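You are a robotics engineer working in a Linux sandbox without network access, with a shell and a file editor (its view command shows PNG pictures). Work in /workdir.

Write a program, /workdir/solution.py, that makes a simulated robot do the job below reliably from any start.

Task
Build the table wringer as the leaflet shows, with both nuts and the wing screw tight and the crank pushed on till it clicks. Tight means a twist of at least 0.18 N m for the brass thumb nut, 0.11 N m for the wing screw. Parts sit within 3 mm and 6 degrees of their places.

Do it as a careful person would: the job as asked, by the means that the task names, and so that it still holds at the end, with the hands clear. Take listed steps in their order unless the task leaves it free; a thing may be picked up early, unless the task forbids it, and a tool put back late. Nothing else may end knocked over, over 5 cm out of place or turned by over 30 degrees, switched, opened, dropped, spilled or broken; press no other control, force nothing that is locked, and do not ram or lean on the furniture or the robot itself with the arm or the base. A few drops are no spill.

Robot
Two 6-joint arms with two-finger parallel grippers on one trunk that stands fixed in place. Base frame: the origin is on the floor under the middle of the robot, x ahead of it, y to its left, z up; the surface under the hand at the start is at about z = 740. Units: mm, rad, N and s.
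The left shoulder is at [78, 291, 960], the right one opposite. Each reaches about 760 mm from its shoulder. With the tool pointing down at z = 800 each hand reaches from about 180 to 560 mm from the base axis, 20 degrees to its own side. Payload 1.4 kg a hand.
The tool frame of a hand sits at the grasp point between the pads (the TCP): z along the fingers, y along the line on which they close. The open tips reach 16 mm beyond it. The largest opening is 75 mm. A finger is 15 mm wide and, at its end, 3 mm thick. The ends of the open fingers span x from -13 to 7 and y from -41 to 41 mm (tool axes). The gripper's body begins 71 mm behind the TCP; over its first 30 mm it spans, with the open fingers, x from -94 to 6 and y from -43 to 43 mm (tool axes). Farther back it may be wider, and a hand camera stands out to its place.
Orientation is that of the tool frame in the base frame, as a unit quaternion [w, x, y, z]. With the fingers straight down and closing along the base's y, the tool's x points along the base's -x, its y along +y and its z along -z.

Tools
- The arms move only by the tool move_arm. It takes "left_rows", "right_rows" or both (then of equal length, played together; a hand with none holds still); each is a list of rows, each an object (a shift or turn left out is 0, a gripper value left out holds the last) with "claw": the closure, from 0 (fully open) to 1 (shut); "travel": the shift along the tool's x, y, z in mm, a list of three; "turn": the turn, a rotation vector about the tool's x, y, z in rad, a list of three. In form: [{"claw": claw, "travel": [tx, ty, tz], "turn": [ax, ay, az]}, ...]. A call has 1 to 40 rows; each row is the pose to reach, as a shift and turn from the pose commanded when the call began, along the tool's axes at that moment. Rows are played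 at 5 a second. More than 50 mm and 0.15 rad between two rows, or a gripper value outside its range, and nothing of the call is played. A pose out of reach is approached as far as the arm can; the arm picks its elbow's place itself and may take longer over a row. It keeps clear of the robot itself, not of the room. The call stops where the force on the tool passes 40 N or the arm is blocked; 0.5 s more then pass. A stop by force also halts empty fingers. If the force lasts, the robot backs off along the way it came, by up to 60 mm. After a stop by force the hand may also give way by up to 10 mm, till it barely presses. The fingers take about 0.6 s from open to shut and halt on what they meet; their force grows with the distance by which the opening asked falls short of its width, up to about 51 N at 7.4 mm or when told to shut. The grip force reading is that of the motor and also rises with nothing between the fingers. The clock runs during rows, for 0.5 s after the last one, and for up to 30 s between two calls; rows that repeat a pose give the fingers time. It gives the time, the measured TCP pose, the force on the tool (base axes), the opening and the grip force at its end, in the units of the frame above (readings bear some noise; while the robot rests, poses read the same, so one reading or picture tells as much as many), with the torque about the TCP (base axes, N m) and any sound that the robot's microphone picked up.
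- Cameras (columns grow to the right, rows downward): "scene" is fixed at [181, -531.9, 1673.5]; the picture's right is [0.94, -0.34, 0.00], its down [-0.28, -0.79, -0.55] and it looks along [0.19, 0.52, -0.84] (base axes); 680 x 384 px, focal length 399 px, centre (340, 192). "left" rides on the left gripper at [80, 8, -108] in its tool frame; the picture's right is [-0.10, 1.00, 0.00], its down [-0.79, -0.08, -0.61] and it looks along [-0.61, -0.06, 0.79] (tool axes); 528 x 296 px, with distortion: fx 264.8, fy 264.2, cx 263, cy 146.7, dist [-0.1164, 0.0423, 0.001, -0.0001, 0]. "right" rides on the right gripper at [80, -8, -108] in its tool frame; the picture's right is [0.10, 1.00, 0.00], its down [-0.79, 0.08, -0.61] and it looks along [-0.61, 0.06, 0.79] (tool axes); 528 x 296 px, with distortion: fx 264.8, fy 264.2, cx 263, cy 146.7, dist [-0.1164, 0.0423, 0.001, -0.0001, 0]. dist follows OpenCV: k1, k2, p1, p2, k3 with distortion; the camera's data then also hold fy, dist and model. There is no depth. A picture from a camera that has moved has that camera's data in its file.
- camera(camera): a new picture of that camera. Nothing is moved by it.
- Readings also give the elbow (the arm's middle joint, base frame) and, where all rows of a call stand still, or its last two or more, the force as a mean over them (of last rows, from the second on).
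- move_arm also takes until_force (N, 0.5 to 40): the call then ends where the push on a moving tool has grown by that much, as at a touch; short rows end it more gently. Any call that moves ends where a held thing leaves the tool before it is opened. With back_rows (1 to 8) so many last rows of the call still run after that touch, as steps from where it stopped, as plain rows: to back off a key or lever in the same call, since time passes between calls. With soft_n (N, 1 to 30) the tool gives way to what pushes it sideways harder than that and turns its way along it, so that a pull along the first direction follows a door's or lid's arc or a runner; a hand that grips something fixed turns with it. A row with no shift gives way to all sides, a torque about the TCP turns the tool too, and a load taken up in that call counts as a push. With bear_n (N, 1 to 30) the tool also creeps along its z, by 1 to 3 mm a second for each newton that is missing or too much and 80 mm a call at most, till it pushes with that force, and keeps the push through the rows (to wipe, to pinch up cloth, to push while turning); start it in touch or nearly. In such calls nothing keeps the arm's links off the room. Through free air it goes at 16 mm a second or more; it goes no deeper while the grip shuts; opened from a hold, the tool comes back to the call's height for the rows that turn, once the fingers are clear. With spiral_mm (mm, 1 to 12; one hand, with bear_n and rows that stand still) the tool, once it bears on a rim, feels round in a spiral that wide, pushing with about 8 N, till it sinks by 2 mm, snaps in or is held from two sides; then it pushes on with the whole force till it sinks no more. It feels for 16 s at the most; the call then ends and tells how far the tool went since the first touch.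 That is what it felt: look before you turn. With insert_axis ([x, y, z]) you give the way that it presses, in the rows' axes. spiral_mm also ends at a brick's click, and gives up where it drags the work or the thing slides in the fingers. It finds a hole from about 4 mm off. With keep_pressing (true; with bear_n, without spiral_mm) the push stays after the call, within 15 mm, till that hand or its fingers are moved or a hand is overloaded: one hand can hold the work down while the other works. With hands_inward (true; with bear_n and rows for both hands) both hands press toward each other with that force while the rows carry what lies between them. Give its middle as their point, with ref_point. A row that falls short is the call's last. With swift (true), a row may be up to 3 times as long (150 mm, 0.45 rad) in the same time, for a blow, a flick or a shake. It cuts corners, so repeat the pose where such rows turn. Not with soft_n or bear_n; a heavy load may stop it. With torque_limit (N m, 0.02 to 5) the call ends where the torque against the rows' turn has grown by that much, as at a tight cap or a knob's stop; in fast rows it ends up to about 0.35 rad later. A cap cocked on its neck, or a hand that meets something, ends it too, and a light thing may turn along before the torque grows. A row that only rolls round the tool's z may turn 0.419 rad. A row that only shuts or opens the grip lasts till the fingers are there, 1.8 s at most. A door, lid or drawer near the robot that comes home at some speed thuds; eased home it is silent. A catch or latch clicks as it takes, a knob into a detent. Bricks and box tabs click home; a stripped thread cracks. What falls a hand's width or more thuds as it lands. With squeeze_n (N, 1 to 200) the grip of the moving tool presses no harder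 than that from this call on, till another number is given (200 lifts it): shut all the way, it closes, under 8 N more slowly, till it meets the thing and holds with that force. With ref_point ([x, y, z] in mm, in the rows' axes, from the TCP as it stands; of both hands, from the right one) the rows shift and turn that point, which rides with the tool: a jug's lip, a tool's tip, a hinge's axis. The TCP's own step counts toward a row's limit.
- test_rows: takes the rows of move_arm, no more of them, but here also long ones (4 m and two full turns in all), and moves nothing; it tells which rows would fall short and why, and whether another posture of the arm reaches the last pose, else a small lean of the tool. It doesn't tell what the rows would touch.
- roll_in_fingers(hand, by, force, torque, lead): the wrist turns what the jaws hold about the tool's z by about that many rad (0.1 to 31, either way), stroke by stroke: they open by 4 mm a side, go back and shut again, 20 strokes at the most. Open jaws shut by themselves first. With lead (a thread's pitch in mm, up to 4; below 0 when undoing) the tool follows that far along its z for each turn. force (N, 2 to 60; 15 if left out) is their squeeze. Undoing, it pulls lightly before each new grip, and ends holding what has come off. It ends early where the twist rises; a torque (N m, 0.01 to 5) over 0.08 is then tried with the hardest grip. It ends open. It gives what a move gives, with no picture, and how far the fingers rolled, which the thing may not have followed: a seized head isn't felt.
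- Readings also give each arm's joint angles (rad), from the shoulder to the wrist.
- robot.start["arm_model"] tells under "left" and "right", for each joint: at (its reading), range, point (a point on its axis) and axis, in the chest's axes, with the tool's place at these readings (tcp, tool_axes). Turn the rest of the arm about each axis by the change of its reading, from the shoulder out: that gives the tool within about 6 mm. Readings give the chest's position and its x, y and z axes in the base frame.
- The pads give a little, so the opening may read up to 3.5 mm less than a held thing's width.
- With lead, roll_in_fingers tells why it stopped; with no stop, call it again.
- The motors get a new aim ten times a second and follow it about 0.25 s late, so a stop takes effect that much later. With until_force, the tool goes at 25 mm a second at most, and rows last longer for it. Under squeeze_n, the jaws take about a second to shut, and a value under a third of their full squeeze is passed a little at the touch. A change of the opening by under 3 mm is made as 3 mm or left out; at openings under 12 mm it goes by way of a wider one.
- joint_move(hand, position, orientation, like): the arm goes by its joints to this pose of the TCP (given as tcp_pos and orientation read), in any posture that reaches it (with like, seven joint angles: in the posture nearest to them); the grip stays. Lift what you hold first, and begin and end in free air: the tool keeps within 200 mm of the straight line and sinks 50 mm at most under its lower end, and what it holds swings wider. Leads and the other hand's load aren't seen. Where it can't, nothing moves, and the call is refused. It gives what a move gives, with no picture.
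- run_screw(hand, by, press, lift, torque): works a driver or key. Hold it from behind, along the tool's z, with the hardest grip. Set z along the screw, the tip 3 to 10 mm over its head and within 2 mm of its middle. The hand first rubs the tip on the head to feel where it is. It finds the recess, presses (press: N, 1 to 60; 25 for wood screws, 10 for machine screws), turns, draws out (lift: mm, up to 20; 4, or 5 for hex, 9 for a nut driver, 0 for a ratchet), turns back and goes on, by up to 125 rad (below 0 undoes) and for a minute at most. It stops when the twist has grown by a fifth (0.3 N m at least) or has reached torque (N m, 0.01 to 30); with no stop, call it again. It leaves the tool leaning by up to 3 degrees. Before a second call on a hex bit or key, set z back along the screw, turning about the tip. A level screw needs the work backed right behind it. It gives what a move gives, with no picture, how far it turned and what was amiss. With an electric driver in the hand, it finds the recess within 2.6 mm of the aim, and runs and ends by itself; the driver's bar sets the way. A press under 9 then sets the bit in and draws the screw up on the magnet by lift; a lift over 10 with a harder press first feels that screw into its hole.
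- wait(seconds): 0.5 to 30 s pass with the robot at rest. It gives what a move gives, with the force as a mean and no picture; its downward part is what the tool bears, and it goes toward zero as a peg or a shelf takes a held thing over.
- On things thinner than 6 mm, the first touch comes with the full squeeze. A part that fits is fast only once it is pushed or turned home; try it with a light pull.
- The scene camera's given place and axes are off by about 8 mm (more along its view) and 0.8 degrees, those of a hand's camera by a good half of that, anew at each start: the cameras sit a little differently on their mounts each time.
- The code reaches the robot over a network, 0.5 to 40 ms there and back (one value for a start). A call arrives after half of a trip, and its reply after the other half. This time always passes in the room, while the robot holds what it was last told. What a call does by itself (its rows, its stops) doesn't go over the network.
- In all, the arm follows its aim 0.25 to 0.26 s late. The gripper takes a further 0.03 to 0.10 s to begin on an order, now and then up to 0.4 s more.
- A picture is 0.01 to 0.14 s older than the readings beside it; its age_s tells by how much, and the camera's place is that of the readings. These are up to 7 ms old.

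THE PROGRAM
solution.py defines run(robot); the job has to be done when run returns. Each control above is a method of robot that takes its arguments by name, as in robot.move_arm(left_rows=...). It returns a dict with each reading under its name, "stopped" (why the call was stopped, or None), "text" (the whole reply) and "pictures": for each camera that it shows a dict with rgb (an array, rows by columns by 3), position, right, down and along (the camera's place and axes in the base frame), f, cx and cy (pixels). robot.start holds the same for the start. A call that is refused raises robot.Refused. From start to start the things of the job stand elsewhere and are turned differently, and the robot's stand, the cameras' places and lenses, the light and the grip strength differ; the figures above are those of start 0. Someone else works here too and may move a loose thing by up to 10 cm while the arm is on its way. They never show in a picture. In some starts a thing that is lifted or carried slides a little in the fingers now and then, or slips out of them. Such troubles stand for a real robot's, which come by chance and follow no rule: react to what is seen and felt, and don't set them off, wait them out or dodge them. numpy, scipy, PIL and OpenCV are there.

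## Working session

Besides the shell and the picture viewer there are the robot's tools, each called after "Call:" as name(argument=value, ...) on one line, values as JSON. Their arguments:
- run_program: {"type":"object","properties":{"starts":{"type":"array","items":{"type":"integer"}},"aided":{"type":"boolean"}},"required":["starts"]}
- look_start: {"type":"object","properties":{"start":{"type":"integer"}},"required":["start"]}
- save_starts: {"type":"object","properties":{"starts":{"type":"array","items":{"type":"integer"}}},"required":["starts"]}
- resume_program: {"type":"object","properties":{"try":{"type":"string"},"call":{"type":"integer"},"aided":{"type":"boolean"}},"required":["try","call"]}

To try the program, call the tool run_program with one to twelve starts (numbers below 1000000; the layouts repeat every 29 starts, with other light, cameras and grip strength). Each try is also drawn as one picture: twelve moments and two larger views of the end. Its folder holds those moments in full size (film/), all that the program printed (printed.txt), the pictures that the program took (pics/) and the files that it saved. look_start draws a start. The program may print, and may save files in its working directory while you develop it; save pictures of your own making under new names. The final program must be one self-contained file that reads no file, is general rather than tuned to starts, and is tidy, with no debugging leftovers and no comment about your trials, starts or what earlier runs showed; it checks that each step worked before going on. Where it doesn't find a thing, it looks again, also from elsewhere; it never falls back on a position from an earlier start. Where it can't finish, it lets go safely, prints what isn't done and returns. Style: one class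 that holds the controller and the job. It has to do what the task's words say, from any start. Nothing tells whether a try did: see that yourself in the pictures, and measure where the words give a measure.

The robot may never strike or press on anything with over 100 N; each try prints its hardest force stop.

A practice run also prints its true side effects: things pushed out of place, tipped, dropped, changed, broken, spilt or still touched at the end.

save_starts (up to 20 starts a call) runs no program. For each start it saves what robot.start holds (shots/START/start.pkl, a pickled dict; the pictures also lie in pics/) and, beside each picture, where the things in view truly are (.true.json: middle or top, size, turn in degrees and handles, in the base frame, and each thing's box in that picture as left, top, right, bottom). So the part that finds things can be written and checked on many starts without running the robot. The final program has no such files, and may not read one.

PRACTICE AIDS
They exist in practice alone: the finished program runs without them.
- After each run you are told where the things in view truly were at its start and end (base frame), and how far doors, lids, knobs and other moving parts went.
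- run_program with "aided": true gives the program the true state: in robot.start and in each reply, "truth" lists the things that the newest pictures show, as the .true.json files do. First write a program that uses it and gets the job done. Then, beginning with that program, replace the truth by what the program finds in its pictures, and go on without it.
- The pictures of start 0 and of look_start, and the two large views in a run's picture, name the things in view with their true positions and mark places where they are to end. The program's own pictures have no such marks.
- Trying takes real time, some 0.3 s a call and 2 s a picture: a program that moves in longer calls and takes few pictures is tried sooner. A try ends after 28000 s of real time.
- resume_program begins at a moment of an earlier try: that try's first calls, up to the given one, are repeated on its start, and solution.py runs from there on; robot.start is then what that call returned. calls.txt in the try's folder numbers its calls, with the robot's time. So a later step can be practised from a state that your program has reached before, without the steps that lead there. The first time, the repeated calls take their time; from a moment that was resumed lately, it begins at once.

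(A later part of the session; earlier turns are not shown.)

```bash
cd /workdir; ls; ls src dev 2>/dev/null; wc -l src/*.py
```

```text
dev
k0.py
lay.py
pics
runs
shots
solution.py
src
start0
tmp
tools_up.py
dev:
__pycache__
cal0.py
cal1.py
col.py
crops.py
det.py
feas.py
fm.py
gm.py
kin.py
lays.py
lf.py
off.py
pm.py
pm2.py
rect.py
sheet.py
t21.py
top.py
vis.py
wire.py

src:
a_head.py
b_geometry.py
c_arm.py
d_shapes.py
e_parts.py
f_picture.py
g_filter.py
h_find.py
   24 src/a_head.py
   82 src/b_geometry.py
  113 src/c_arm.py
  123 src/d_shapes.py
  106 src/e_parts.py
  311 src/f_picture.py
   83 src/g_filter.py
  140 src/h_find.py
  982 total
```

```bash
cd /workdir; cat src/a_head.py src/b_geometry.py src/c_arm.py src/d_shapes.py
```

```text
"""Builds the table wringer with two soft arms and their hand cameras.

Every part has a solid model. Models are fitted to the edges in the pictures, and one Kalman
filter keeps both the places of the things and the errors of the arms. Grips and paths are
chosen by checking reach and clearance against the same models. Units are mm, rad, N and s.
"""
import heapq
from functools import lru_cache
from itertools import product
from types import SimpleNamespace as Record

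import cv2
import numpy as np
from scipy.ndimage import map_coordinates
from scipy.spatial.transform import Rotation

DEG = np.pi / 180
TABLE = 740.0
HANDS = ("left", "right")
SIDE = {"left": 1, "right": -1}
OTHER = {"left": "right", "right": "left"}
OPEN = 75.0


# ---------------------------------------------------------------------------------------------
# Poses are 4 x 4 matrices; all of these functions also take stacks of them.

def shift(x, y=None, z=None):
    p = np.asarray(x, float) if y is None else np.stack(np.broadcast_arrays(x, y, z), -1)
    T = np.tile(np.eye(4), p.shape[:-1] + (1, 1))
    T[..., :3, 3] = p
    return T


def spin(axis, angle):
    i, j = {"x": (1, 2), "y": (2, 0), "z": (0, 1)}[axis]
    T = np.tile(np.eye(4), np.shape(angle) + (1, 1))
    T[..., i, i] = T[..., j, j] = np.cos(angle)
    T[..., j, i] = np.sin(angle)
    T[..., i, j] = -np.sin(angle)
    return T


def twist(v):
    """The pose with the shift v[:3] and the rotation vector v[3:]."""
    v = np.array(v, float)
    T = shift(v[..., :3])
    turn = Rotation.from_rotvec(v[..., 3:].reshape(-1, 3))
    T[..., :3, :3] = turn.as_matrix().reshape(v.shape[:-1] + (3, 3))
    return T


def untwist(T):
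    turn = Rotation.from_matrix(T[..., :3, :3].reshape(-1, 3, 3)).as_rotvec()
    return np.concatenate([T[..., :3, 3], turn.reshape(T.shape[:-2] + (3,))], -1)


def inv(T):
    back = np.swapaxes(T[..., :3, :3], -1, -2)
    out = shift(-(back @ T[..., :3, 3:])[..., 0])
    out[..., :3, :3] = back
    return out


def apply(T, points):
    points = np.asarray(points, float)
    if points.ndim == 1:
        return T[..., :3, :3] @ points + T[..., :3, 3]
    return points @ np.swapaxes(T[..., :3, :3], -1, -2) + T[..., None, :3, 3]


def norm(v):
    return np.linalg.norm(v, axis=-1)


def unit(v):
    return np.asarray(v, float) / np.maximum(norm(v), 1e-9)[..., None]


def wrap(angle, period=2 * np.pi):
    return (angle + period / 2) % period - period / 2


def yaw_of(T):
    return np.arctan2(T[..., 1, 0] - T[..., 0, 1], T[..., 0, 0] + T[..., 1, 1])


def flat(x, y, yaw, z=TABLE):
    return shift(x, y, z) @ spin("z", yaw)


def about(point, turn):
    """The motion that turns by `turn` about a point."""
    return shift(point) @ turn @ shift(-np.asarray(point, float))


def between(A, B, steps):
    """Poses on the straight way from A to B, without A."""
    return A @ twist(np.outer(np.arange(1, steps + 1) / steps, untwist(inv(A) @ B)))


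def grid(*axes):
    """All combinations of the given values, one array for each axis."""
    return [a.ravel() for a in np.meshgrid(*axes, indexing="ij")]


# ---------------------------------------------------------------------------------------------
# The arm. Its six angles are: turret, shoulder, elbow, wrist pitch, wrist yaw and roll.

DOWN = np.diag([-1.0, 1.0, -1.0, 1.0])
WRIST_TO_TCP = np.array([-44.0, 0.0, -166.3])
UPPER_ARM, FOREARM, FOREARM_BEND = 264.0, np.hypot(245, 60), np.arctan2(60, 245)
LINK_MASSES = ((1.3, (0, 0, 140)), (1.0, (130, 0, 50)), (0.45, (10, 0, -55)),
               (0.4, (0, 0, -20)), (0.7, (-10, 0, -90)))

# The errors of an arm that the filter estimates, and how large they may be at first.
OFFSET, LOCAL, FLEX, STAND, TOOL = (slice(0, 6), slice(6, 12), slice(12, 16), slice(16, 21),
                                    slice(21, 26))
ARM_SPREAD = np.r_[np.array([1.2, 1.2, 1.2, 2.2, 2.2, 2.2]) * DEG, [0.1 * DEG] * 6,
                   np.array([0.1, 0.1, 0.3, 0.5]) * DEG, [7, 7, 5, 0.7 * DEG, 0.7 * DEG],
                   [1, 1, 1, 0.2 * DEG, 0.2 * DEG]]
ARM_USUAL = np.r_[np.zeros(12), np.array([0.05, 0.05, 0.3, 1.0]) * DEG, np.zeros(10)]


def shoulder(hand):
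    return np.array([60.0, 300.0 * SIDE[hand], 960.0])


def links(hand, q):
    """The poses of the five links beyond the turret."""
    q = np.moveaxis(q, -1, 0)
    upper = shift(shoulder(hand)) @ spin("z", q[0]) @ shift(20, 0, 0) @ spin("y", q[1])
    fore = upper @ shift(0, 0, UPPER_ARM) @ spin("y", q[2] - np.pi / 2)
    pitch = fore @ shift(245, 0, 60) @ spin("y", q[3] - np.pi / 2)
    yaw = pitch @ shift(0, 0, -74) @ spin("x", q[4])
    return [upper, fore, pitch, yaw, yaw @ spin("z", q[5])]


def forward(hand, q):
    return links(hand, q)[-1] @ shift(WRIST_TO_TCP) @ DOWN


def inverse(hand, T):
    """The angles for a tool pose, and how far they stay from their limits (below 0: too far)."""
    M = (T @ DOWN)[..., :3, :3]
    wrist = T[..., :3, 3] - M @ WRIST_TO_TCP - shoulder(hand)
    turret = np.arctan2(wrist[..., 1], wrist[..., 0])
    N = spin("z", -turret)[..., :3, :3] @ M
    yaw = -np.arcsin(np.clip(N[..., 1, 2], -1, 1))
    lean = np.arctan2(N[..., 0, 2], N[..., 2, 2])
    roll = np.arctan2(N[..., 1, 0], N[..., 1, 1])
    out = norm(wrist[..., :2]) - 20 + 74 * np.sin(lean)
    up = wrist[..., 2] + 74 * np.cos(lean)
    span = np.hypot(out, up)
    bend = np.arccos(np.clip((span ** 2 - UPPER_ARM ** 2 - FOREARM ** 2)
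                             / (2 * UPPER_ARM * FOREARM), -1, 1))
    lift = np.arctan2(out, up) - np.arctan2(FOREARM * np.sin(bend),
                                            UPPER_ARM + FOREARM * np.cos(bend))
    elbow = bend + FOREARM_BEND
    pitch = lean + np.pi - lift - elbow
    margin = np.min([1.536 - abs(pitch), 1.536 - abs(yaw), 2.059 - abs(roll), lift + 1.2,
                     2.059 - lift, 2.9 - elbow, 1.7 - abs(turret),
                     (UPPER_ARM + FOREARM - span) / 150], 0)
    return np.stack([turret, lift, elbow, pitch, yaw, roll], -1), margin


def true_tool(hand, q, errors):
    """Where the tool truly is when the joints read q."""
    frames = links(hand, q)
    torques = []
    for joint, axis in enumerate((1, 1, 1, 0)):
        lever = sum(mass * (apply(T, centre) - frames[joint][..., :3, 3])
                    for T, (mass, centre) in zip(frames[joint:], LINK_MASSES[joint:]))
        torques.append((np.cross(lever, [0, 0, -9.81e-3]) * frames[joint][..., :3, axis]).sum(-1))
    bent = q + errors[..., OFFSET] + errors[..., LOCAL]
    bent[..., 1:5] += errors[..., FLEX] * np.stack(torques, -1)
    none = np.zeros(errors.shape[:-1] + (1,))
    stand = about(shoulder(hand), twist(np.concatenate([errors[..., STAND], none], -1)))
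    return stand @ forward(hand, bent) @ twist(np.concatenate([errors[..., TOOL], none], -1))


# Cuts through a finger: place along the tool's z, reach along its -x, thickness.
FINGER = np.array([(16, -4.5, 2.8), (1, -17, 5.3), (-12, -29, 7.5), (-30, -48, 14.5),
                   (-50, -90, 23), (-65, -94, 29)])
FINGER_BACK = 6.5
CAMERA_MOUNT = {"left": (79.8, 7.9, -108.2, -0.4969, -0.5472, 1.602),
                "right": (79.8, -7.8, -107.0, -0.5339, -0.4835, 1.4159)}


def finger_cuts(width, side):
    """The four corners of each cut through one finger."""
    return np.array([[(x, side * (width / 2 + y), z) for x in (reach, FINGER_BACK) for y in (0, t)]
                     for z, reach, t in FINGER])


@lru_cache(None)
def hand_balls(hand, width):
    """The hand as balls (x, y, z, radius) in the tool's axes."""
    balls = []
    for z in (14.6, 10, 5, 0, -5, -11, -17, -24, -31, -39, -48, -56):
        reach, thick = (np.interp(-z, -FINGER[:, 0], FINGER[:, k]) for k in (1, 2))
        r = min(thick / 2, 9)
        for x in np.linspace(reach + r, FINGER_BACK - r, int((FINGER_BACK - reach) / (r + 2)) + 1):
            for y in {r, thick - r}:
                balls += [(x, side * (width / 2 + y), z, r) for side in (1, -1)]
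    balls += [(x, y, z, 9) for x in np.linspace(-85, -2, 7) for y in np.linspace(-40, 40, 7)
              for z in (-66, -78)]
    balls += [(-44, 0, z, 33) for z in (-105, -130, -155, -180)]
    eye = 8 * SIDE[hand]
    balls += [(x, eye * x / 80, -117, 9) for x in (0, 15, 30, 45, 60, 72)]
    balls.append((87, eye, -117, 21))
    return np.array(balls)


# Balls round the forearm and the wrist: link, centre and radius.
ARM_BALLS = [(1, (x, 0, 60), 38) for x in (40, 90, 140, 195, 245)] + [
    (2, (0, 0, -35), 36), (2, (0, 0, -74), 36), (2, (35, 0, -74), 33), (2, (62, 0, -74), 33)]


# ---------------------------------------------------------------------------------------------
# Solid models, made of convex pieces that are drawn out along an axis.

AXES = {"z": np.eye(3), "x": np.array([[0, 0, 1.0], [1, 0, 0], [0, 1, 0]]),
        "y": np.array([[1.0, 0, 0], [0, 0, 1], [0, 1, 0]])}


def prism(outline, axis, low, high, stuff):
    """A convex outline, given in the two other axes, drawn out from low to high."""
    A, (low, high) = AXES[axis], sorted((low, high))
    a, b = (np.c_[outline, np.full(len(outline), end)] @ A.T for end in (low, high))
    N = unit(np.cross(np.roll(a, -1, 0) - a, A[:, 2]))
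    N *= np.sign(((a - a.mean(0)) * N).sum(1))[:, None]
    planes = np.r_[np.c_[N, (N * a).sum(1)], [np.r_[A[:, 2], high], np.r_[-A[:, 2], -low]]]
    lines = np.r_[np.stack([a, np.roll(a, -1, 0)], 1), np.stack([b, np.roll(b, -1, 0)], 1),
                  np.stack([a, b], 1)]
    return Record(planes=planes, lines=lines, round=None, stuff=stuff, corners=np.r_[a, b])


def box(x0, x1, y0, y1, z0, z1, stuff):
    return prism([(x0, y0), (x1, y0), (x1, y1), (x0, y1)], "z", z0, z1, stuff)


def rod(centre, axis, low, high, radius, stuff, end_radius=None):
    """A cylinder, or a cone if its radius at the high end differs."""
    A, r0, r1 = AXES[axis], radius, end_radius or radius
    a, b = A @ (*centre, low), A @ (*centre, high)
    t = np.arange(24) * 15 * DEG
    out = np.c_[np.cos(t), np.sin(t), 0 * t] @ A.T
    N = unit(out + A[:, 2] * (r0 - r1) / (high - low))
    planes = np.r_[np.c_[N, (N * (a + out * r0 * 0.996)).sum(1)],
                   [np.r_[A[:, 2], high], np.r_[-A[:, 2], -low]]]
    return Record(planes=planes, lines=[], round=(a, b, r0, r1, A), stuff=stuff,
                  corners=np.r_[a + out * r0, b + out * r1])


def hole(centre, z, radius):
    return rod(centre, "z", z - 0.01, z + 0.02, radius, "hole")


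def along(a, b, step):
    """Evenly spaced points of a line, and its direction at each."""
    count = int(norm(b - a) / step + 0.43)
    return (a + np.outer((np.arange(count) + 0.5) / max(count, 1), b - a),
            np.tile(unit(b - a), (count, 1)))


def solid(pieces, step=3.0):
    edges = [along(a, b, step) for piece in pieces for a, b in piece.lines]
    for a, b, r0, r1, A in (piece.round for piece in pieces if piece.round):
        for centre, r in ((a, r0), (b, r1)):
            count = max(12, int(2 * np.pi * r / step))
            t = (np.arange(count) + 0.3) * 2 * np.pi / count
            edges.append((centre + r * np.c_[np.cos(t), np.sin(t), 0 * t] @ A.T,
                          np.c_[-np.sin(t), np.cos(t), 0 * t] @ A.T))
    middles = np.array([(p.corners.max(0) + p.corners.min(0)) / 2 for p in pieces])
    corners = np.concatenate([p.corners for p in pieces])
    low, high = corners.min(0), corners.max(0)
    return Record(pieces=pieces, step=step, corners=corners, low=low, high=high,
                  middle=(low + high) / 2, radius=norm(high - low) / 2, field=None,
                  points=np.concatenate([e[0] for e in edges]),
                  directions=np.concatenate([e[1] for e in edges]),
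                  stuffs=np.array([p.stuff for p in pieces] + [""]), middles=middles,
                  radii=np.array([norm(p.corners - m).max() for p, m in zip(pieces, middles)]))


def edge_points(model, eye):
    """Points and directions of all edges, with the outlines of round pieces as seen from eye."""
    edges = [(model.points, model.directions)]
    for a, b, r0, r1, A in (piece.round for piece in model.pieces if piece.round):
        e = (eye - a) @ A
        cosine = (r0 + (r1 - r0) * e[2] / norm(b - a)) / max(np.hypot(e[0], e[1]), 1e-6)
        for side in (1, -1) if abs(cosine) < 1 else ():
            t = np.arctan2(e[1], e[0]) + side * np.arccos(cosine)
            out = A @ (np.cos(t), np.sin(t), 0)
            edges.append(along(a + out * r0, b + out * r1, model.step))
    return np.concatenate([e[0] for e in edges]), np.concatenate([e[1] for e in edges])


def cast(model, eye, rays):
    """For each ray the depth of its first hit (in ray lengths), the stuff and the normal there."""
    depth, first = np.full(len(rays), np.inf), np.full(len(rays), -1)
    normals = np.zeros((len(rays), 3))
    to = model.middles - eye
    near = (to * to).sum(1) - (unit(rays) @ to.T) ** 2 < model.radii ** 2
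    for k in np.flatnonzero(near.any(0)):
        i, planes = np.flatnonzero(near[:, k]), model.pieces[k].planes
        slope = rays[i] @ planes[:, :3].T
        slope[abs(slope) < 1e-9] = 1e-9
        t = (planes[:, 3] - planes[:, :3] @ eye) / slope
        enter = np.where(slope < 0, t, -np.inf)
        t0 = enter.max(1)
        hit = (t0 < np.where(slope > 0, t, np.inf).min(1)) & (t0 > 0) & (t0 < depth[i])
        depth[i[hit]], first[i[hit]] = t0[hit], k
        normals[i[hit]] = planes[enter[hit].argmax(1), :3]
    return depth, model.stuffs[first], normals


FAR = 64.0


def distance(model, points):
    """How far points (in the model's axes) are from it, up to FAR; below 0 inside."""
    cell = 2.5 if model.radius < 200 else 8.0
    origin = model.low - FAR
    if model.field is None:
        size = np.ceil((model.high + FAR - origin) / cell).astype(int) + 1
        model.field = np.full(size, FAR, "f4")
        for piece in model.pieces:
            first = ((piece.corners.min(0) - FAR - origin) / cell).astype(int)
            last = ((piece.corners.max(0) + FAR - origin) / cell).astype(int) + 1
            window = tuple(slice(a, b) for a, b in zip(first, last))
            cells = [(o + cell * i).astype("f4") for o, i in zip(origin, np.ogrid[window])]
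            gaps = [sum(n * c for n, c in zip(plane, cells) if abs(n) > 1e-9) - plane[3]
                    for plane in piece.planes]
            side, end = gaps[0], np.maximum(gaps[-1], gaps[-2])
            for gap in gaps[1:-2]:
                side = np.maximum(side, gap)
            gap = np.where((side > 0) & (end > 0), np.hypot(side, end), np.maximum(side, end))
            model.field[window] = np.minimum(model.field[window], gap)
    return map_coordinates(model.field, ((points - origin) / cell).T, order=1, cval=FAR)
```

```bash
cd /workdir; cat src/e_parts.py src/f_picture.py
```

```text
# ---------------------------------------------------------------------------------------------
# The wringer. Its x runs along the rollers to the crank, its front is at -y. The origin of each
# part is in the middle of its underside; that of a roller, crank or screw is on its axis.

SIGNS = (1, -1)
STUDS = ((100.0, -16.5), (-100.0, 16.5))
PIN_X, PIN_Y = 60.0, 57.6


def frame_shape():
    pieces = [box(-124.6, 115, -69.3, 69.3, 1, 12, "green"),
              prism([(-24, 12), (24, 12), (14, 97.7), (-14, 97.7)], "x", -123, -119.4, "red")]
    for stud in STUDS:
        pieces += [rod(stud, "z", 173, 213.5, 3.7, "steel"),
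                   rod(stud, "z", 213.5, 217.5, 3.7, "steel", 2.2)]
    for s in SIGNS:
        pieces.append(prism([(-49.3, 12), (49.3, 12), (26.6, 56), (-26.6, 56)], "x",
                            s * 92.5, s * 107.5, "green"))
        for t in SIGNS:
            pin, tip = (s * PIN_X, t * PIN_Y), 91.5 if t > 0 else 110.5
            post = [(t * 6.9, 56), (t * 26.6, 56), (t * 26.6, 173), (t * 10.8, 173), (t * 6.9, 167.3)]
            pieces += [prism(post, "x", s * 92.5, s * 107.5, "green"),
                       rod(pin, "z", 12, 86, 5.6, "green"), rod(pin, "z", 86, tip, 4, "steel"),
                       rod(pin, "z", tip, tip + 5.4, 4, "steel", 2.8)]
    return solid(pieces, 4)


def slider_shape(core, prongs, stuff):
    """A bearing or pressure block: a core between two flanges, each with two prongs."""
    pieces = [box(-9.2, 9.2, -6, 6, *core, stuff)]
    for s in SIGNS:
        pieces.append(box(s * 9.2, s * 12.6, -14, 14, *core, stuff))
        pieces += [box(s * 9.2, s * 12.6, t * 7.25, t * 14, *prongs, stuff) for t in SIGNS]
    return solid(pieces, 1.5)


def pan_shape():
    floor = [(s * x, t * y) for s, t, order in ((1, 1, 1), (-1, 1, -1), (-1, -1, 1), (1, -1, -1))
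             for x, y in ((88.8, 45), (84, 49.9))[::order]]
    pieces = [prism(floor, "z", 0, 2, "white")]
    for s in SIGNS:
        for low, high, stuff in ((0, 19.9, "wall"), (19.9, 20, "rim")):
            pieces += [box(-84, 84, s * 47.2, s * 49.9, low, high, stuff),
                       box(s * 86.1, s * 88.8, -45, 45, low, high, stuff)]
    return solid(pieces, 4)


def roller_shape(long_end, stuff):
    return solid([rod((0, 0), "x", -85.4, 85.4, 22, stuff), rod((0, 0), "x", -115.6, -85.4, 6, "steel"),
                  rod((0, 0), "x", 85.4, long_end, 6, "steel")])


def spring_shape():
    bow = ((0, 20.6), (20, 19.2), (45, 13.6), (80, 8.3), (117.8, 8.3))
    pieces = [box(s * 115.3, s * 117.8, -6, 6, 0, 5.8, "blue") for s in SIGNS]
    pieces += [prism([(s * a, b), (s * c, d), (s * c, d - 2.5), (s * a, b - 2.5)], "y", -6, 6, "blue")
               for s in SIGNS for (a, b), (c, d) in zip(bow, bow[1:])]
    return solid(pieces)


def screw_shape():
    wing = [(s * x, z) for s in SIGNS
            for x, z in ((22.3, 44), (24.5, 46.2), (24.5, 57), (22.3, 59.2))[::s]]
    return solid([prism(wing, "y", -3.8, 3.8, "black"), rod((0, 0), "z", 40, 57.5, 7.8, "black"),
                  rod((0, 0), "z", 2, 40, 3.85, "steel"), rod((0, 0), "z", 0, 2, 2.3, "steel", 3.85)],
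                 1.5)


def crank_shape():
    return solid([rod((0, 0), "x", 0, 21.4, 11.7, "red"), rod((0, 0), "x", -0.02, 0.01, 6.9, "hole"),
                  box(12.1, 18.4, 9, 65.7, -7.6, 7.6, "red"),
                  rod((60, 0), "x", 18.4, 25.3, 5, "beech", 12), rod((60, 0), "x", 25.3, 65.5, 12, "beech"),
                  rod((60, 0), "x", 65.5, 68.2, 12, "beech", 10.5)], 2)


SHAPES = {
    "frame": frame_shape(),
    "pan": pan_shape(),
    "bearing": slider_shape((0, 16), (16, 22), "brass"),
    "wooden roller": roller_shape(137, "beech"),
    "top roller": roller_shape(115.6, "white"),
    "block": slider_shape((6.3, 26), (0, 6.3), "black"),
    "spring": spring_shape(),
    "beam": solid([box(-114, 114, -27, 27, 0, 16, "red"), rod((0, 0), "z", 16, 20.1, 10.4, "brass"),
                   hole((0, 0), 20.1, 4.45)] + [hole(stud, 16, 4.45) for stud in STUDS]),
    "collar": solid([rod((0, 0), "z", 0, 12, 9.5, "steel"), hole((0, 0), 12, 4.3)], 1.5),
    "nut": solid([rod((0, 0), "z", 5.2, 17, 13.35, "brass"), hole((0, 0), 17, 4.15)], 1.5),
    "screw": screw_shape(),
    "board": solid([box(-80, 80, -25, 25, 0, 12, "wood")]
                   + [hole((s * PIN_X, 0), 12, 4.7) for s in SIGNS]),
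    "guide": solid([rod((0, 0), "z", 0, 22, 10.1, "yellow"), hole((0, 0), 22, 4.4)], 1.5),
    "crank": crank_shape(),
    "holder": solid([box(-21.7, 21.7, -21.7, 21.7, 0, 37.5, "wood"), hole((0, 0), 37.5, 4.85)], 2),
    "cradle": solid([box(-82, 82, -72, 72, 0, 8, "wood")]
                    + [box(-75, 75, s * y - 3, s * y + 3, 8, 15, "wood")
                       for s in SIGNS for y in (21, 61)], 4),
    "leaflet": solid([prism([(0, 5), (150, 265), (152, 264), (2, 4)], "y", -224, 224, "paper")], 8),
}
# How a thing lies on the table, where it does not stand on its origin.
LYING = {"wooden roller": shift(0, 0, 30), "top roller": shift(0, 0, 30), "crank": shift(0, 0, 11.9),
         "screw": shift(0, 40, 7.8) @ spin("x", 90 * DEG)}
# Into how many like sectors a turn about the vertical divides; 0 for round things.
FOLDS = {"frame": 1, "wooden roller": 1, "screw": 1, "crank": 1, "leaflet": 1, "holder": 4,
         "collar": 0, "nut": 0, "guide": 0}


# ---------------------------------------------------------------------------------------------
# Pictures, and fitting models to their edges. T is always the model's pose in the camera's axes.

def picture(raw):
    u, _, v = np.linalg.svd(np.c_[raw["right"], raw["down"], raw["along"]])
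    given = shift(raw["position"])
    given[:3, :3] = u @ v
    rgb = np.asarray(raw["rgb"], "f4")
    return Record(rgb=rgb, given=given, size=np.array(rgb.shape[1::-1]),
                  focal=np.array([raw["f"], raw.get("fy", raw["f"])]),
                  centre=np.array([raw["cx"], raw["cy"]]), lens=raw.get("dist", np.zeros(5)),
                  hidden=np.zeros(rgb.shape[:2], bool), odds=None)


def project(pic, points):
    flat_xy = points[..., :2] / np.maximum(points[..., 2:], 1e-3)
    x, y, k = flat_xy[..., 0], flat_xy[..., 1], pic.lens
    r = np.minimum(x * x + y * y, 4)
    gain = 1 + k[0] * r + k[1] * r * r
    bent = np.stack([x * gain + 2 * k[2] * x * y + k[3] * (r + 2 * x * x),
                     y * gain + 2 * k[3] * x * y + k[2] * (r + 2 * y * y)], -1)
    return bent * pic.focal + pic.centre


def ray(pic, pixels):
    pixels = np.asarray(pixels, float)
    rays = np.concatenate([(pixels - pic.centre) / pic.focal, np.ones_like(pixels[..., :1])], -1)
    for _ in range(6):
        rays[..., :2] += (pixels - project(pic, rays)) / pic.focal
    return rays


def sample(image, pixels):
    at = np.asarray(pixels, "f4").reshape(len(pixels), -1, 2)
    out = cv2.remap(image, at[..., 0], at[..., 1], cv2.INTER_LINEAR,
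                    borderMode=cv2.BORDER_REPLICATE)
    return out.reshape(pixels.shape[:-1] + image.shape[2:])


def in_view(pic, points):
    """Which points (in the camera's axes) fall on the picture, clear of the hand."""
    pixels = project(pic, points)
    seen = (points[..., 2] > 20) & ((pixels > 3) & (pixels < pic.size - 4)).all(-1)
    column, row = pixels[seen].round().astype(int).T
    seen[seen] = ~pic.hidden[row, column]
    return seen


def hand_mask(pic, mount, width):
    """The pixels that the hand itself covers."""
    mask = np.zeros(pic.rgb.shape[:2], "u1")
    hulls = [np.array(list(product((-94, 7), (-58, 58), (-63, -90))))]
    for side in (1, -1):
        cuts = finger_cuts(width, side)
        hulls += [np.r_[a, b] for a, b in zip(cuts, cuts[1:])]
    for hull in hulls:
        pixels = project(pic, apply(inv(mount), np.r_[hull, *((hull + h) / 2 for h in hull)]))
        cv2.fillConvexPoly(mask, cv2.convexHull(pixels.round().astype("i4")), 1)
    return cv2.dilate(mask, cv2.getStructuringElement(cv2.MORPH_ELLIPSE, (7, 7))) > 0


def visible_edges(pic, model, T, others=()):
    """The edge points that should show, and the normals of the edges in the picture."""
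    eye = inv(T)[:3, 3]
    X, D = edge_points(model, eye)
    keep = in_view(pic, apply(T, X))
    X, D = X[keep], D[keep]
    sight, depth = X - eye, apply(T, X)[:, 2]
    length, across = norm(sight), np.cross(D, sight)
    aside = unit(across) * (0.45 * depth / pic.focal[0])[:, None]
    rays = np.r_[sight + aside, sight - aside, sight]
    hit, stuff, normal = cast(model, eye, rays)
    own = np.isfinite(hit)
    for other, T2 in others:
        A = inv(T2) @ T
        hit2, stuff2, _ = cast(other, apply(A, eye), rays @ A[:3, :3].T)
        nearer = hit2 < hit
        hit[nearer], own[nearer] = hit2[nearer], False
        stuff = np.where(nearer, stuff2, stuff)
    behind = (np.minimum(hit, 50).reshape(3, -1) - 1) * length
    own, stuff, normal = own.reshape(3, -1), stuff.reshape(3, -1), normal.reshape(3, -1, 3)
    slack = 1.5 + depth / 200
    keep = ((behind[2] > -0.6) & (norm(across) > 0.25 * length) & (behind[:2].min(0) > -2 * slack)
            & (own[:2] & (behind[:2] < 3 * slack)).any(0)
            & ((stuff[0] != stuff[1]) | ((normal[0] * normal[1]).sum(1) < 0.85)
               | (abs(behind[0] - behind[1]) > 6 * slack)))
    X, D = X[keep], D[keep]
    pixels = project(pic, apply(T, X))
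    tangent = project(pic, apply(T, X + 0.1 * D)) - pixels
    normals = unit(tangent[:, ::-1] * (1, -1))
    normals *= np.sign(((project(pic, apply(T, X + aside[keep])) - pixels) * normals).sum(1))[:, None]
    light = (stuff[:2, keep] == "rim") * 1 - (stuff[:2, keep] == "hole")
    sharp = (stuff[0] != stuff[1])[keep] & ((stuff[:2, keep] != "wall").all(0) | light.any(0))
    return Record(points=X, pixels=pixels, normals=normals, sharp=sharp, rise=light[0] - light[1],
                  weights=np.minimum(norm(tangent) * model.step * 10 / 3, 1))


def colour_steps(pic, edges, reach):
    """Offsets along the normals, and sizes, of the three strongest steps in colour."""
    s = np.arange(-reach - 2, reach + 2.01, 0.5)
    line = edges.pixels[:, None] + edges.normals[:, None] * s[:, None]
    tangent = edges.normals[:, None, ::-1] * (1, -1)
    colours = sum(sample(pic.rgb, line + tangent * k) for k in (-1, 0, 1)) / 3
    change = colours[:, 3:] - colours[:, :-3]
    step = norm(change) * (change.sum(-1) * edges.rise[:, None] >= 0)
    step[:, 1:-1] = (step[:, 2:] + 2 * step[:, 1:-1] + step[:, :-2]) / 4
    before, here, after = step[:, :-2], step[:, 1:-1], step[:, 2:]
    size = np.where((here > before) & (here >= after) & (here > 7), here, 0)
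    offset = s[4:-1] - 0.75 + 0.25 * (after - before) / np.maximum(2 * here - before - after, 1e-6)
    best = np.argsort(-size, 1)[:, :3]
    return np.take_along_axis(offset, best, 1), np.take_along_axis(size, best, 1)


def edge_jacobian(pic, T, edges):
    """How the edge points move along their normals with a twist in the model's axes."""
    Y = apply(T, edges.points)
    moved = project(pic, Y + 0.05 * T[:3, :3].T[:, None]) - project(pic, Y)
    slope = (moved * edges.normals).sum(-1).T / 0.05
    return np.c_[slope, np.cross(edges.points, slope)]


def fit_edges(pic, model, expected, spread, others=(), start=None, reaches=(4, 2.5)):
    """Fits a model that is expected at a pose, with a covariance in its own axes.

    Gives the pose, the share of the edges that were found, and the picture's information."""
    T, prior = expected if start is None else start, np.linalg.inv(spread)
    for reach in reaches:
        edges = visible_edges(pic, model, T, others)
        if len(edges.points) < 8:
            return Record(T=T, share=0.0, count=0, info=np.zeros((6, 6)), edges=edges)
        offsets, sizes = colour_steps(pic, edges, reach)
        merit = np.minimum(sizes / 30, 1) * np.sqrt(sizes / np.maximum(sizes[:, :1], 1e-6))
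        for width in np.geomspace(0.8 * reach, max(0.25 * reach, 0.6), 5):
            moved = ((project(pic, apply(T, edges.points)) - edges.pixels) * edges.normals).sum(1)
            misses = offsets - moved[:, None]
            weights = merit / (1 + (misses / width) ** 2) ** 2
            best = np.arange(len(moved)), weights.argmax(1)
            miss, weight = misses[best], weights[best] * edges.weights * 0.5 / width ** 2
            J = edge_jacobian(pic, T, edges)
            info = J.T @ (J * weight[:, None])
            pull = J.T @ (weight * miss) - prior @ untwist(inv(expected) @ T)
            T = T @ twist(np.linalg.solve(info + prior, pull))
    edges.found, edges.miss, edges.weight = (abs(miss) < 1.0) & (weight > 0), miss, weight
    share = np.average(edges.found, weights=edges.weights * (1 + 2 * edges.sharp))
    return Record(T=T, share=share, count=edges.weights.sum(), info=info, edges=edges)


# The edges of a finger that its own camera sees: both ends (x, y beyond the pad, z), the number
# of points, and on which side the finger lies.
FINGER_EDGES = (((6.55, 2.7, 15.7), (6.56, 7.5, -11.5), 8, 1),
                ((6.56, 7.5, -11.5), (6.76, 23.1, -49.3), 14, 1),
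                ((6.3, 0.1, 15.7), (-4.4, 0.1, 15.6), 4, -1),
                ((-4.4, 0.1, 15.6), (-17.0, 0.1, 1.7), 8, -1),
                ((-17.0, 0.1, 1.7), (-40.4, 1.7, -24.3), 10, -1))


def finger_edges(pic, mounts, width):
    """The pixels of the fingers' outlines for a stack of mounts, and the outward normals."""
    points, steps = [], []
    for side, (a, b, count, sense) in product((1, -1), FINGER_EDGES):
        a, b = (np.multiply(end, (1, side, 1)) + (0, side * width / 2, 0) for end in (a, b))
        points.append(a + np.outer((np.arange(count) + 0.5) / count, b - a))
        steps.append(np.tile(0.1 * unit(b - a) * side * sense, (count, 1)))
    points, steps = np.concatenate(points), np.concatenate(steps)
    pixels = project(pic, apply(inv(mounts), points))
    tangent = project(pic, apply(inv(mounts[0]), points + steps)) - pixels[0]
    return pixels, unit(tangent[:, ::-1] * (1, -1))


def fit_mount(hand, shots):
    """The camera's pose in the tool's axes, from (picture, opening) pairs that show the fingers."""
    usual = twist(CAMERA_MOUNT[hand])
    greys = [pic.rgb.mean(2) for pic, _ in shots]

    def mounts(v):
        return shift(v[..., :3]) @ usual @ twist(v * (0, 0, 0, 1, 1, 1))

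    x, widths = np.zeros(6), [width for _, width in shots]
    for cell, count in ((2.0, 7), (0.7, 3)):
        trial = x + np.stack(grid(*[np.arange(-count, count + 1) * cell] * 3, 0, 0, 0), 1)
        score = 0
        for (pic, _), grey, width in zip(shots, greys, widths):
            pixels, normals = finger_edges(pic, mounts(trial), width)
            step = sample(grey, pixels + 1.5 * cell * normals) - sample(
                grey, pixels - 1.5 * cell * normals)
            score = score + np.clip(step, -40, 40).sum(1)
        x = trial[score.argmax()]
    prior = np.diag([0.05] * 3 + [(0.3 * DEG) ** -2] * 3)
    nudge = np.array([0.01] * 3 + [1e-4] * 3)
    for reach in (4, 4, 3, 3, 2, 2, 2):
        info, pull, found = prior.copy(), -prior @ x, []
        s = np.arange(-reach - 1.5, reach + 1.51, 0.25)
        for (pic, _), grey, width in zip(shots, greys, widths):
            pixels, normals = finger_edges(pic, mounts(x + np.r_[[0 * x], np.diag(nudge)]), width)
            profile = sample(grey, pixels[0][:, None] + normals[:, None] * s[:, None])
            rise, at = profile[:, 6:] - profile[:, :-6], s[3:-3]
            peak = rise.max(1)
            top = np.maximum(rise - peak[:, None] / 2, 0) * (abs(at - at[rise.argmax(1), None]) < 1.6)
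            miss = (top * at).sum(1) / np.maximum(top.sum(1), 1e-6)
            weight = 2 * np.clip((peak - 10) / 20, 0, 1) / (1 + (4 * miss / reach) ** 2)
            J = ((pixels[1:] - pixels[0]) * normals).sum(-1).T / nudge
            info, pull = info + J.T @ (J * weight[:, None]), pull + J.T @ (weight * miss)
            found.append(np.mean(weight > 0.5))
        x = x + np.linalg.solve(info, pull)
    return mounts(x), np.mean(found)


# Colours against the table's: log of red over green, log of blue over green, log of brightness.
COLOURS = {
    "green": ((-0.38, -0.16, -1.4), (-0.54, -0.12, -0.75), (-0.3, -0.04, -0.4)),
    "red": ((0.8, -0.06, -1.2), (0.8, 0.02, -0.5), (0.4, 0.06, -0.05)),
    "blue": ((-0.2, 0.25, -1.1), (-0.18, 0.3, -0.45), (-0.1, 0.22, 0.05)),
    "black": ((0, 0.02, -2.1), (-0.02, 0.03, -1.5), (-0.05, 0.11, -1.0)),
    "brass": ((0.24, -0.6, -1.3), (0.24, -0.7, -0.85), (0.18, -0.52, -0.5), (0.13, -0.33, 0)),
    "yellow": ((0.14, -0.85, -0.87), (0.11, -0.69, -0.34), (0.08, -0.45, -0.05)),
    "wood": ((0.19, -0.32, -0.85), (0.17, -0.25, -0.33), (0.12, -0.16, 0)),
    "beech": ((0.35, -0.37, -1.05), (0.3, -0.3, -0.45), (0.22, -0.16, -0.1)),
    "steel": ((-0.02, 0.02, -0.85), (-0.03, 0.06, -0.35), (-0.02, 0.11, 0.1)),
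    "hole": ((0.1, -0.05, -2.2), (0.2, -0.35, -1.5), (0, 0, -1.3)),
    "white": ((0, 0.07, 0.42), (0.01, 0.03, 0.25), (0, 0.1, 0.14)),
    "paper": ((0, 0.08, 0.35), (0, 0.06, 0.1)),
}


def colour_odds(pic, ground):
    """For each stuff, a map of how much likelier it is than the table.

    `ground` marks the pixels that should mostly show the table."""
    logs = np.log(cv2.GaussianBlur(pic.rgb, (0, 0), 0.7) + 8)
    tone = np.stack([logs[..., 0] - logs[..., 1], logs[..., 2] - logs[..., 1], logs.mean(2)], -1)
    rows, columns = np.mgrid[:pic.size[1], :pic.size[0]]
    u, v = (columns - pic.centre[0]) / 264, (rows - pic.centre[1]) / 264
    terms = np.stack([1 + 0 * u, u, v, u * u + v * v], -1).astype("f4")
    pick = (ground if ground.sum() > 2000 else ~pic.hidden) & (rows % 3 == 0) & (columns % 3 == 0)
    tones, rows = tone[pick], terms[pick]
    slack = np.array([0.025, 0.03, 0.15])
    seeds = tones[::max(len(tones) // 80, 1)]
    alike = norm((tones - seeds[:, None]) / slack) < 1.2
    table = np.r_[[seeds[alike.sum(1).argmax()]], np.zeros((3, 3))]
    for _ in range(4):
        good = norm((tones - rows @ table) / slack) < 1.5
        A = rows[good]
        table = np.linalg.solve(A.T @ A + np.diag([1e-6, 10, 10, 10]), A.T @ tones[good])
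    tone -= terms @ table.astype("f4")

    def likeness(mean, spread):
        return np.exp(-0.5 * (((tone - np.float32(mean)) / np.float32(spread)) ** 2).sum(-1))

    likes = {stuff: np.max([likeness(c, (0.05 + 0.2 * abs(c[0]), 0.06 + 0.18 * abs(c[1]),
                                         0.3 if c[2] < 0.05 else 0.17)) for c in colours], 0)
             for stuff, colours in COLOURS.items()}
    bare = np.maximum(3 * likeness((0, 0, 0), (0.035, 0.04, 0.1)),
                      0.7 * likeness((0, -0.03, -0.3), (0.04, 0.05, 0.2)))
    rest = np.log(bare + 0.02 + 0.12 * np.max(list(likes.values()), 0))
    return {stuff: np.clip(np.log(like + 0.02) - rest, -2, 2) for stuff, like in likes.items()}


def paint(pic, model, T, border=0):
    """A small image of the model's piece numbers (-1 for none), and its place in the picture."""
    order = np.argsort(-norm(apply(T, model.middles)))
    hulls = {}
    for k in order:
        corners = model.pieces[k].corners
        if model.radii[k] > 120:
            corners = np.concatenate([corners + (c - corners) * f for c in corners
                                      for f in (0, 0.25, 0.5)])
        points = apply(T, corners)
        points = points[points[:, 2] > 15]
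        if len(points) > 2:
            hulls[k] = np.clip(project(pic, points), -150, pic.size + 150)
    if not hulls:
        return np.full((1, 1), -1, "i2"), np.array([-99, -99])
    pixels = np.concatenate(list(hulls.values()))
    origin = np.floor(pixels.min(0)).astype(int) - border
    image = np.full(np.ceil(pixels.max(0) - origin).astype(int)[::-1] + border + 1, -1, "i2")
    for k, hull in hulls.items():
        hull = hull - origin
        hull -= 0.35 * unit(hull - hull.mean(0))
        cv2.fillConvexPoly(image, cv2.convexHull((8 * hull).round().astype("i4")), int(k), shift=3)
    return image, origin


def cut_out(image, origin, shape):
    """A window of an image, with zeros where it lies outside."""
    place = np.float32([[1, 0, -origin[0]], [0, 1, -origin[1]]])
    return cv2.warpAffine(image, place, (int(shape[1]), int(shape[0])), flags=cv2.INTER_NEAREST)


def match_colours(pic, free, model, T, window):
    """Slides a model over the picture's free pixels, by up to `window`, to where its colours are.

    Gives the pose there, the summed and the mean odds, and the share of it that is in sight."""
    image, origin = paint(pic, model, T, 4)
    stuffs, body = model.stuffs[image], (image >= 0).astype("f4")
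    corner, shape = origin - window, np.add(image.shape, 2 * window)
    free = cut_out(free, corner, shape)
    rim = cv2.dilate(body, np.ones((9, 9))) - cv2.dilate(body, np.ones((3, 3)))
    gain = np.zeros((2 * window + 1,) * 2, "f4")
    for stuff in set(model.stuffs) & set(COLOURS):
        odds = cut_out(pic.odds[stuff], corner, shape) * free
        gain += cv2.matchTemplate(odds, (stuffs == stuff).astype("f4"), cv2.TM_CCORR)
        if stuff == model.stuffs[0] and stuff != "steel":
            gain -= cv2.matchTemplate(np.maximum(odds, 0), rim, cv2.TM_CCORR)
    row, column = np.unravel_index(gain.argmax(), gain.shape)
    area = (free[row:row + image.shape[0], column:column + image.shape[1]] * body).sum()
    middle = origin + np.array(image.shape[::-1]) / 2
    a, b = unit(ray(pic, [middle, middle + (column - window, row - window)]))
    return Record(T=twist(np.r_[0, 0, 0, np.cross(a, b)]) @ T, gain=gain.max(), area=area,
                  colour=gain.max() / max(area, 20), sight=area / max(body.sum(), 1))
```

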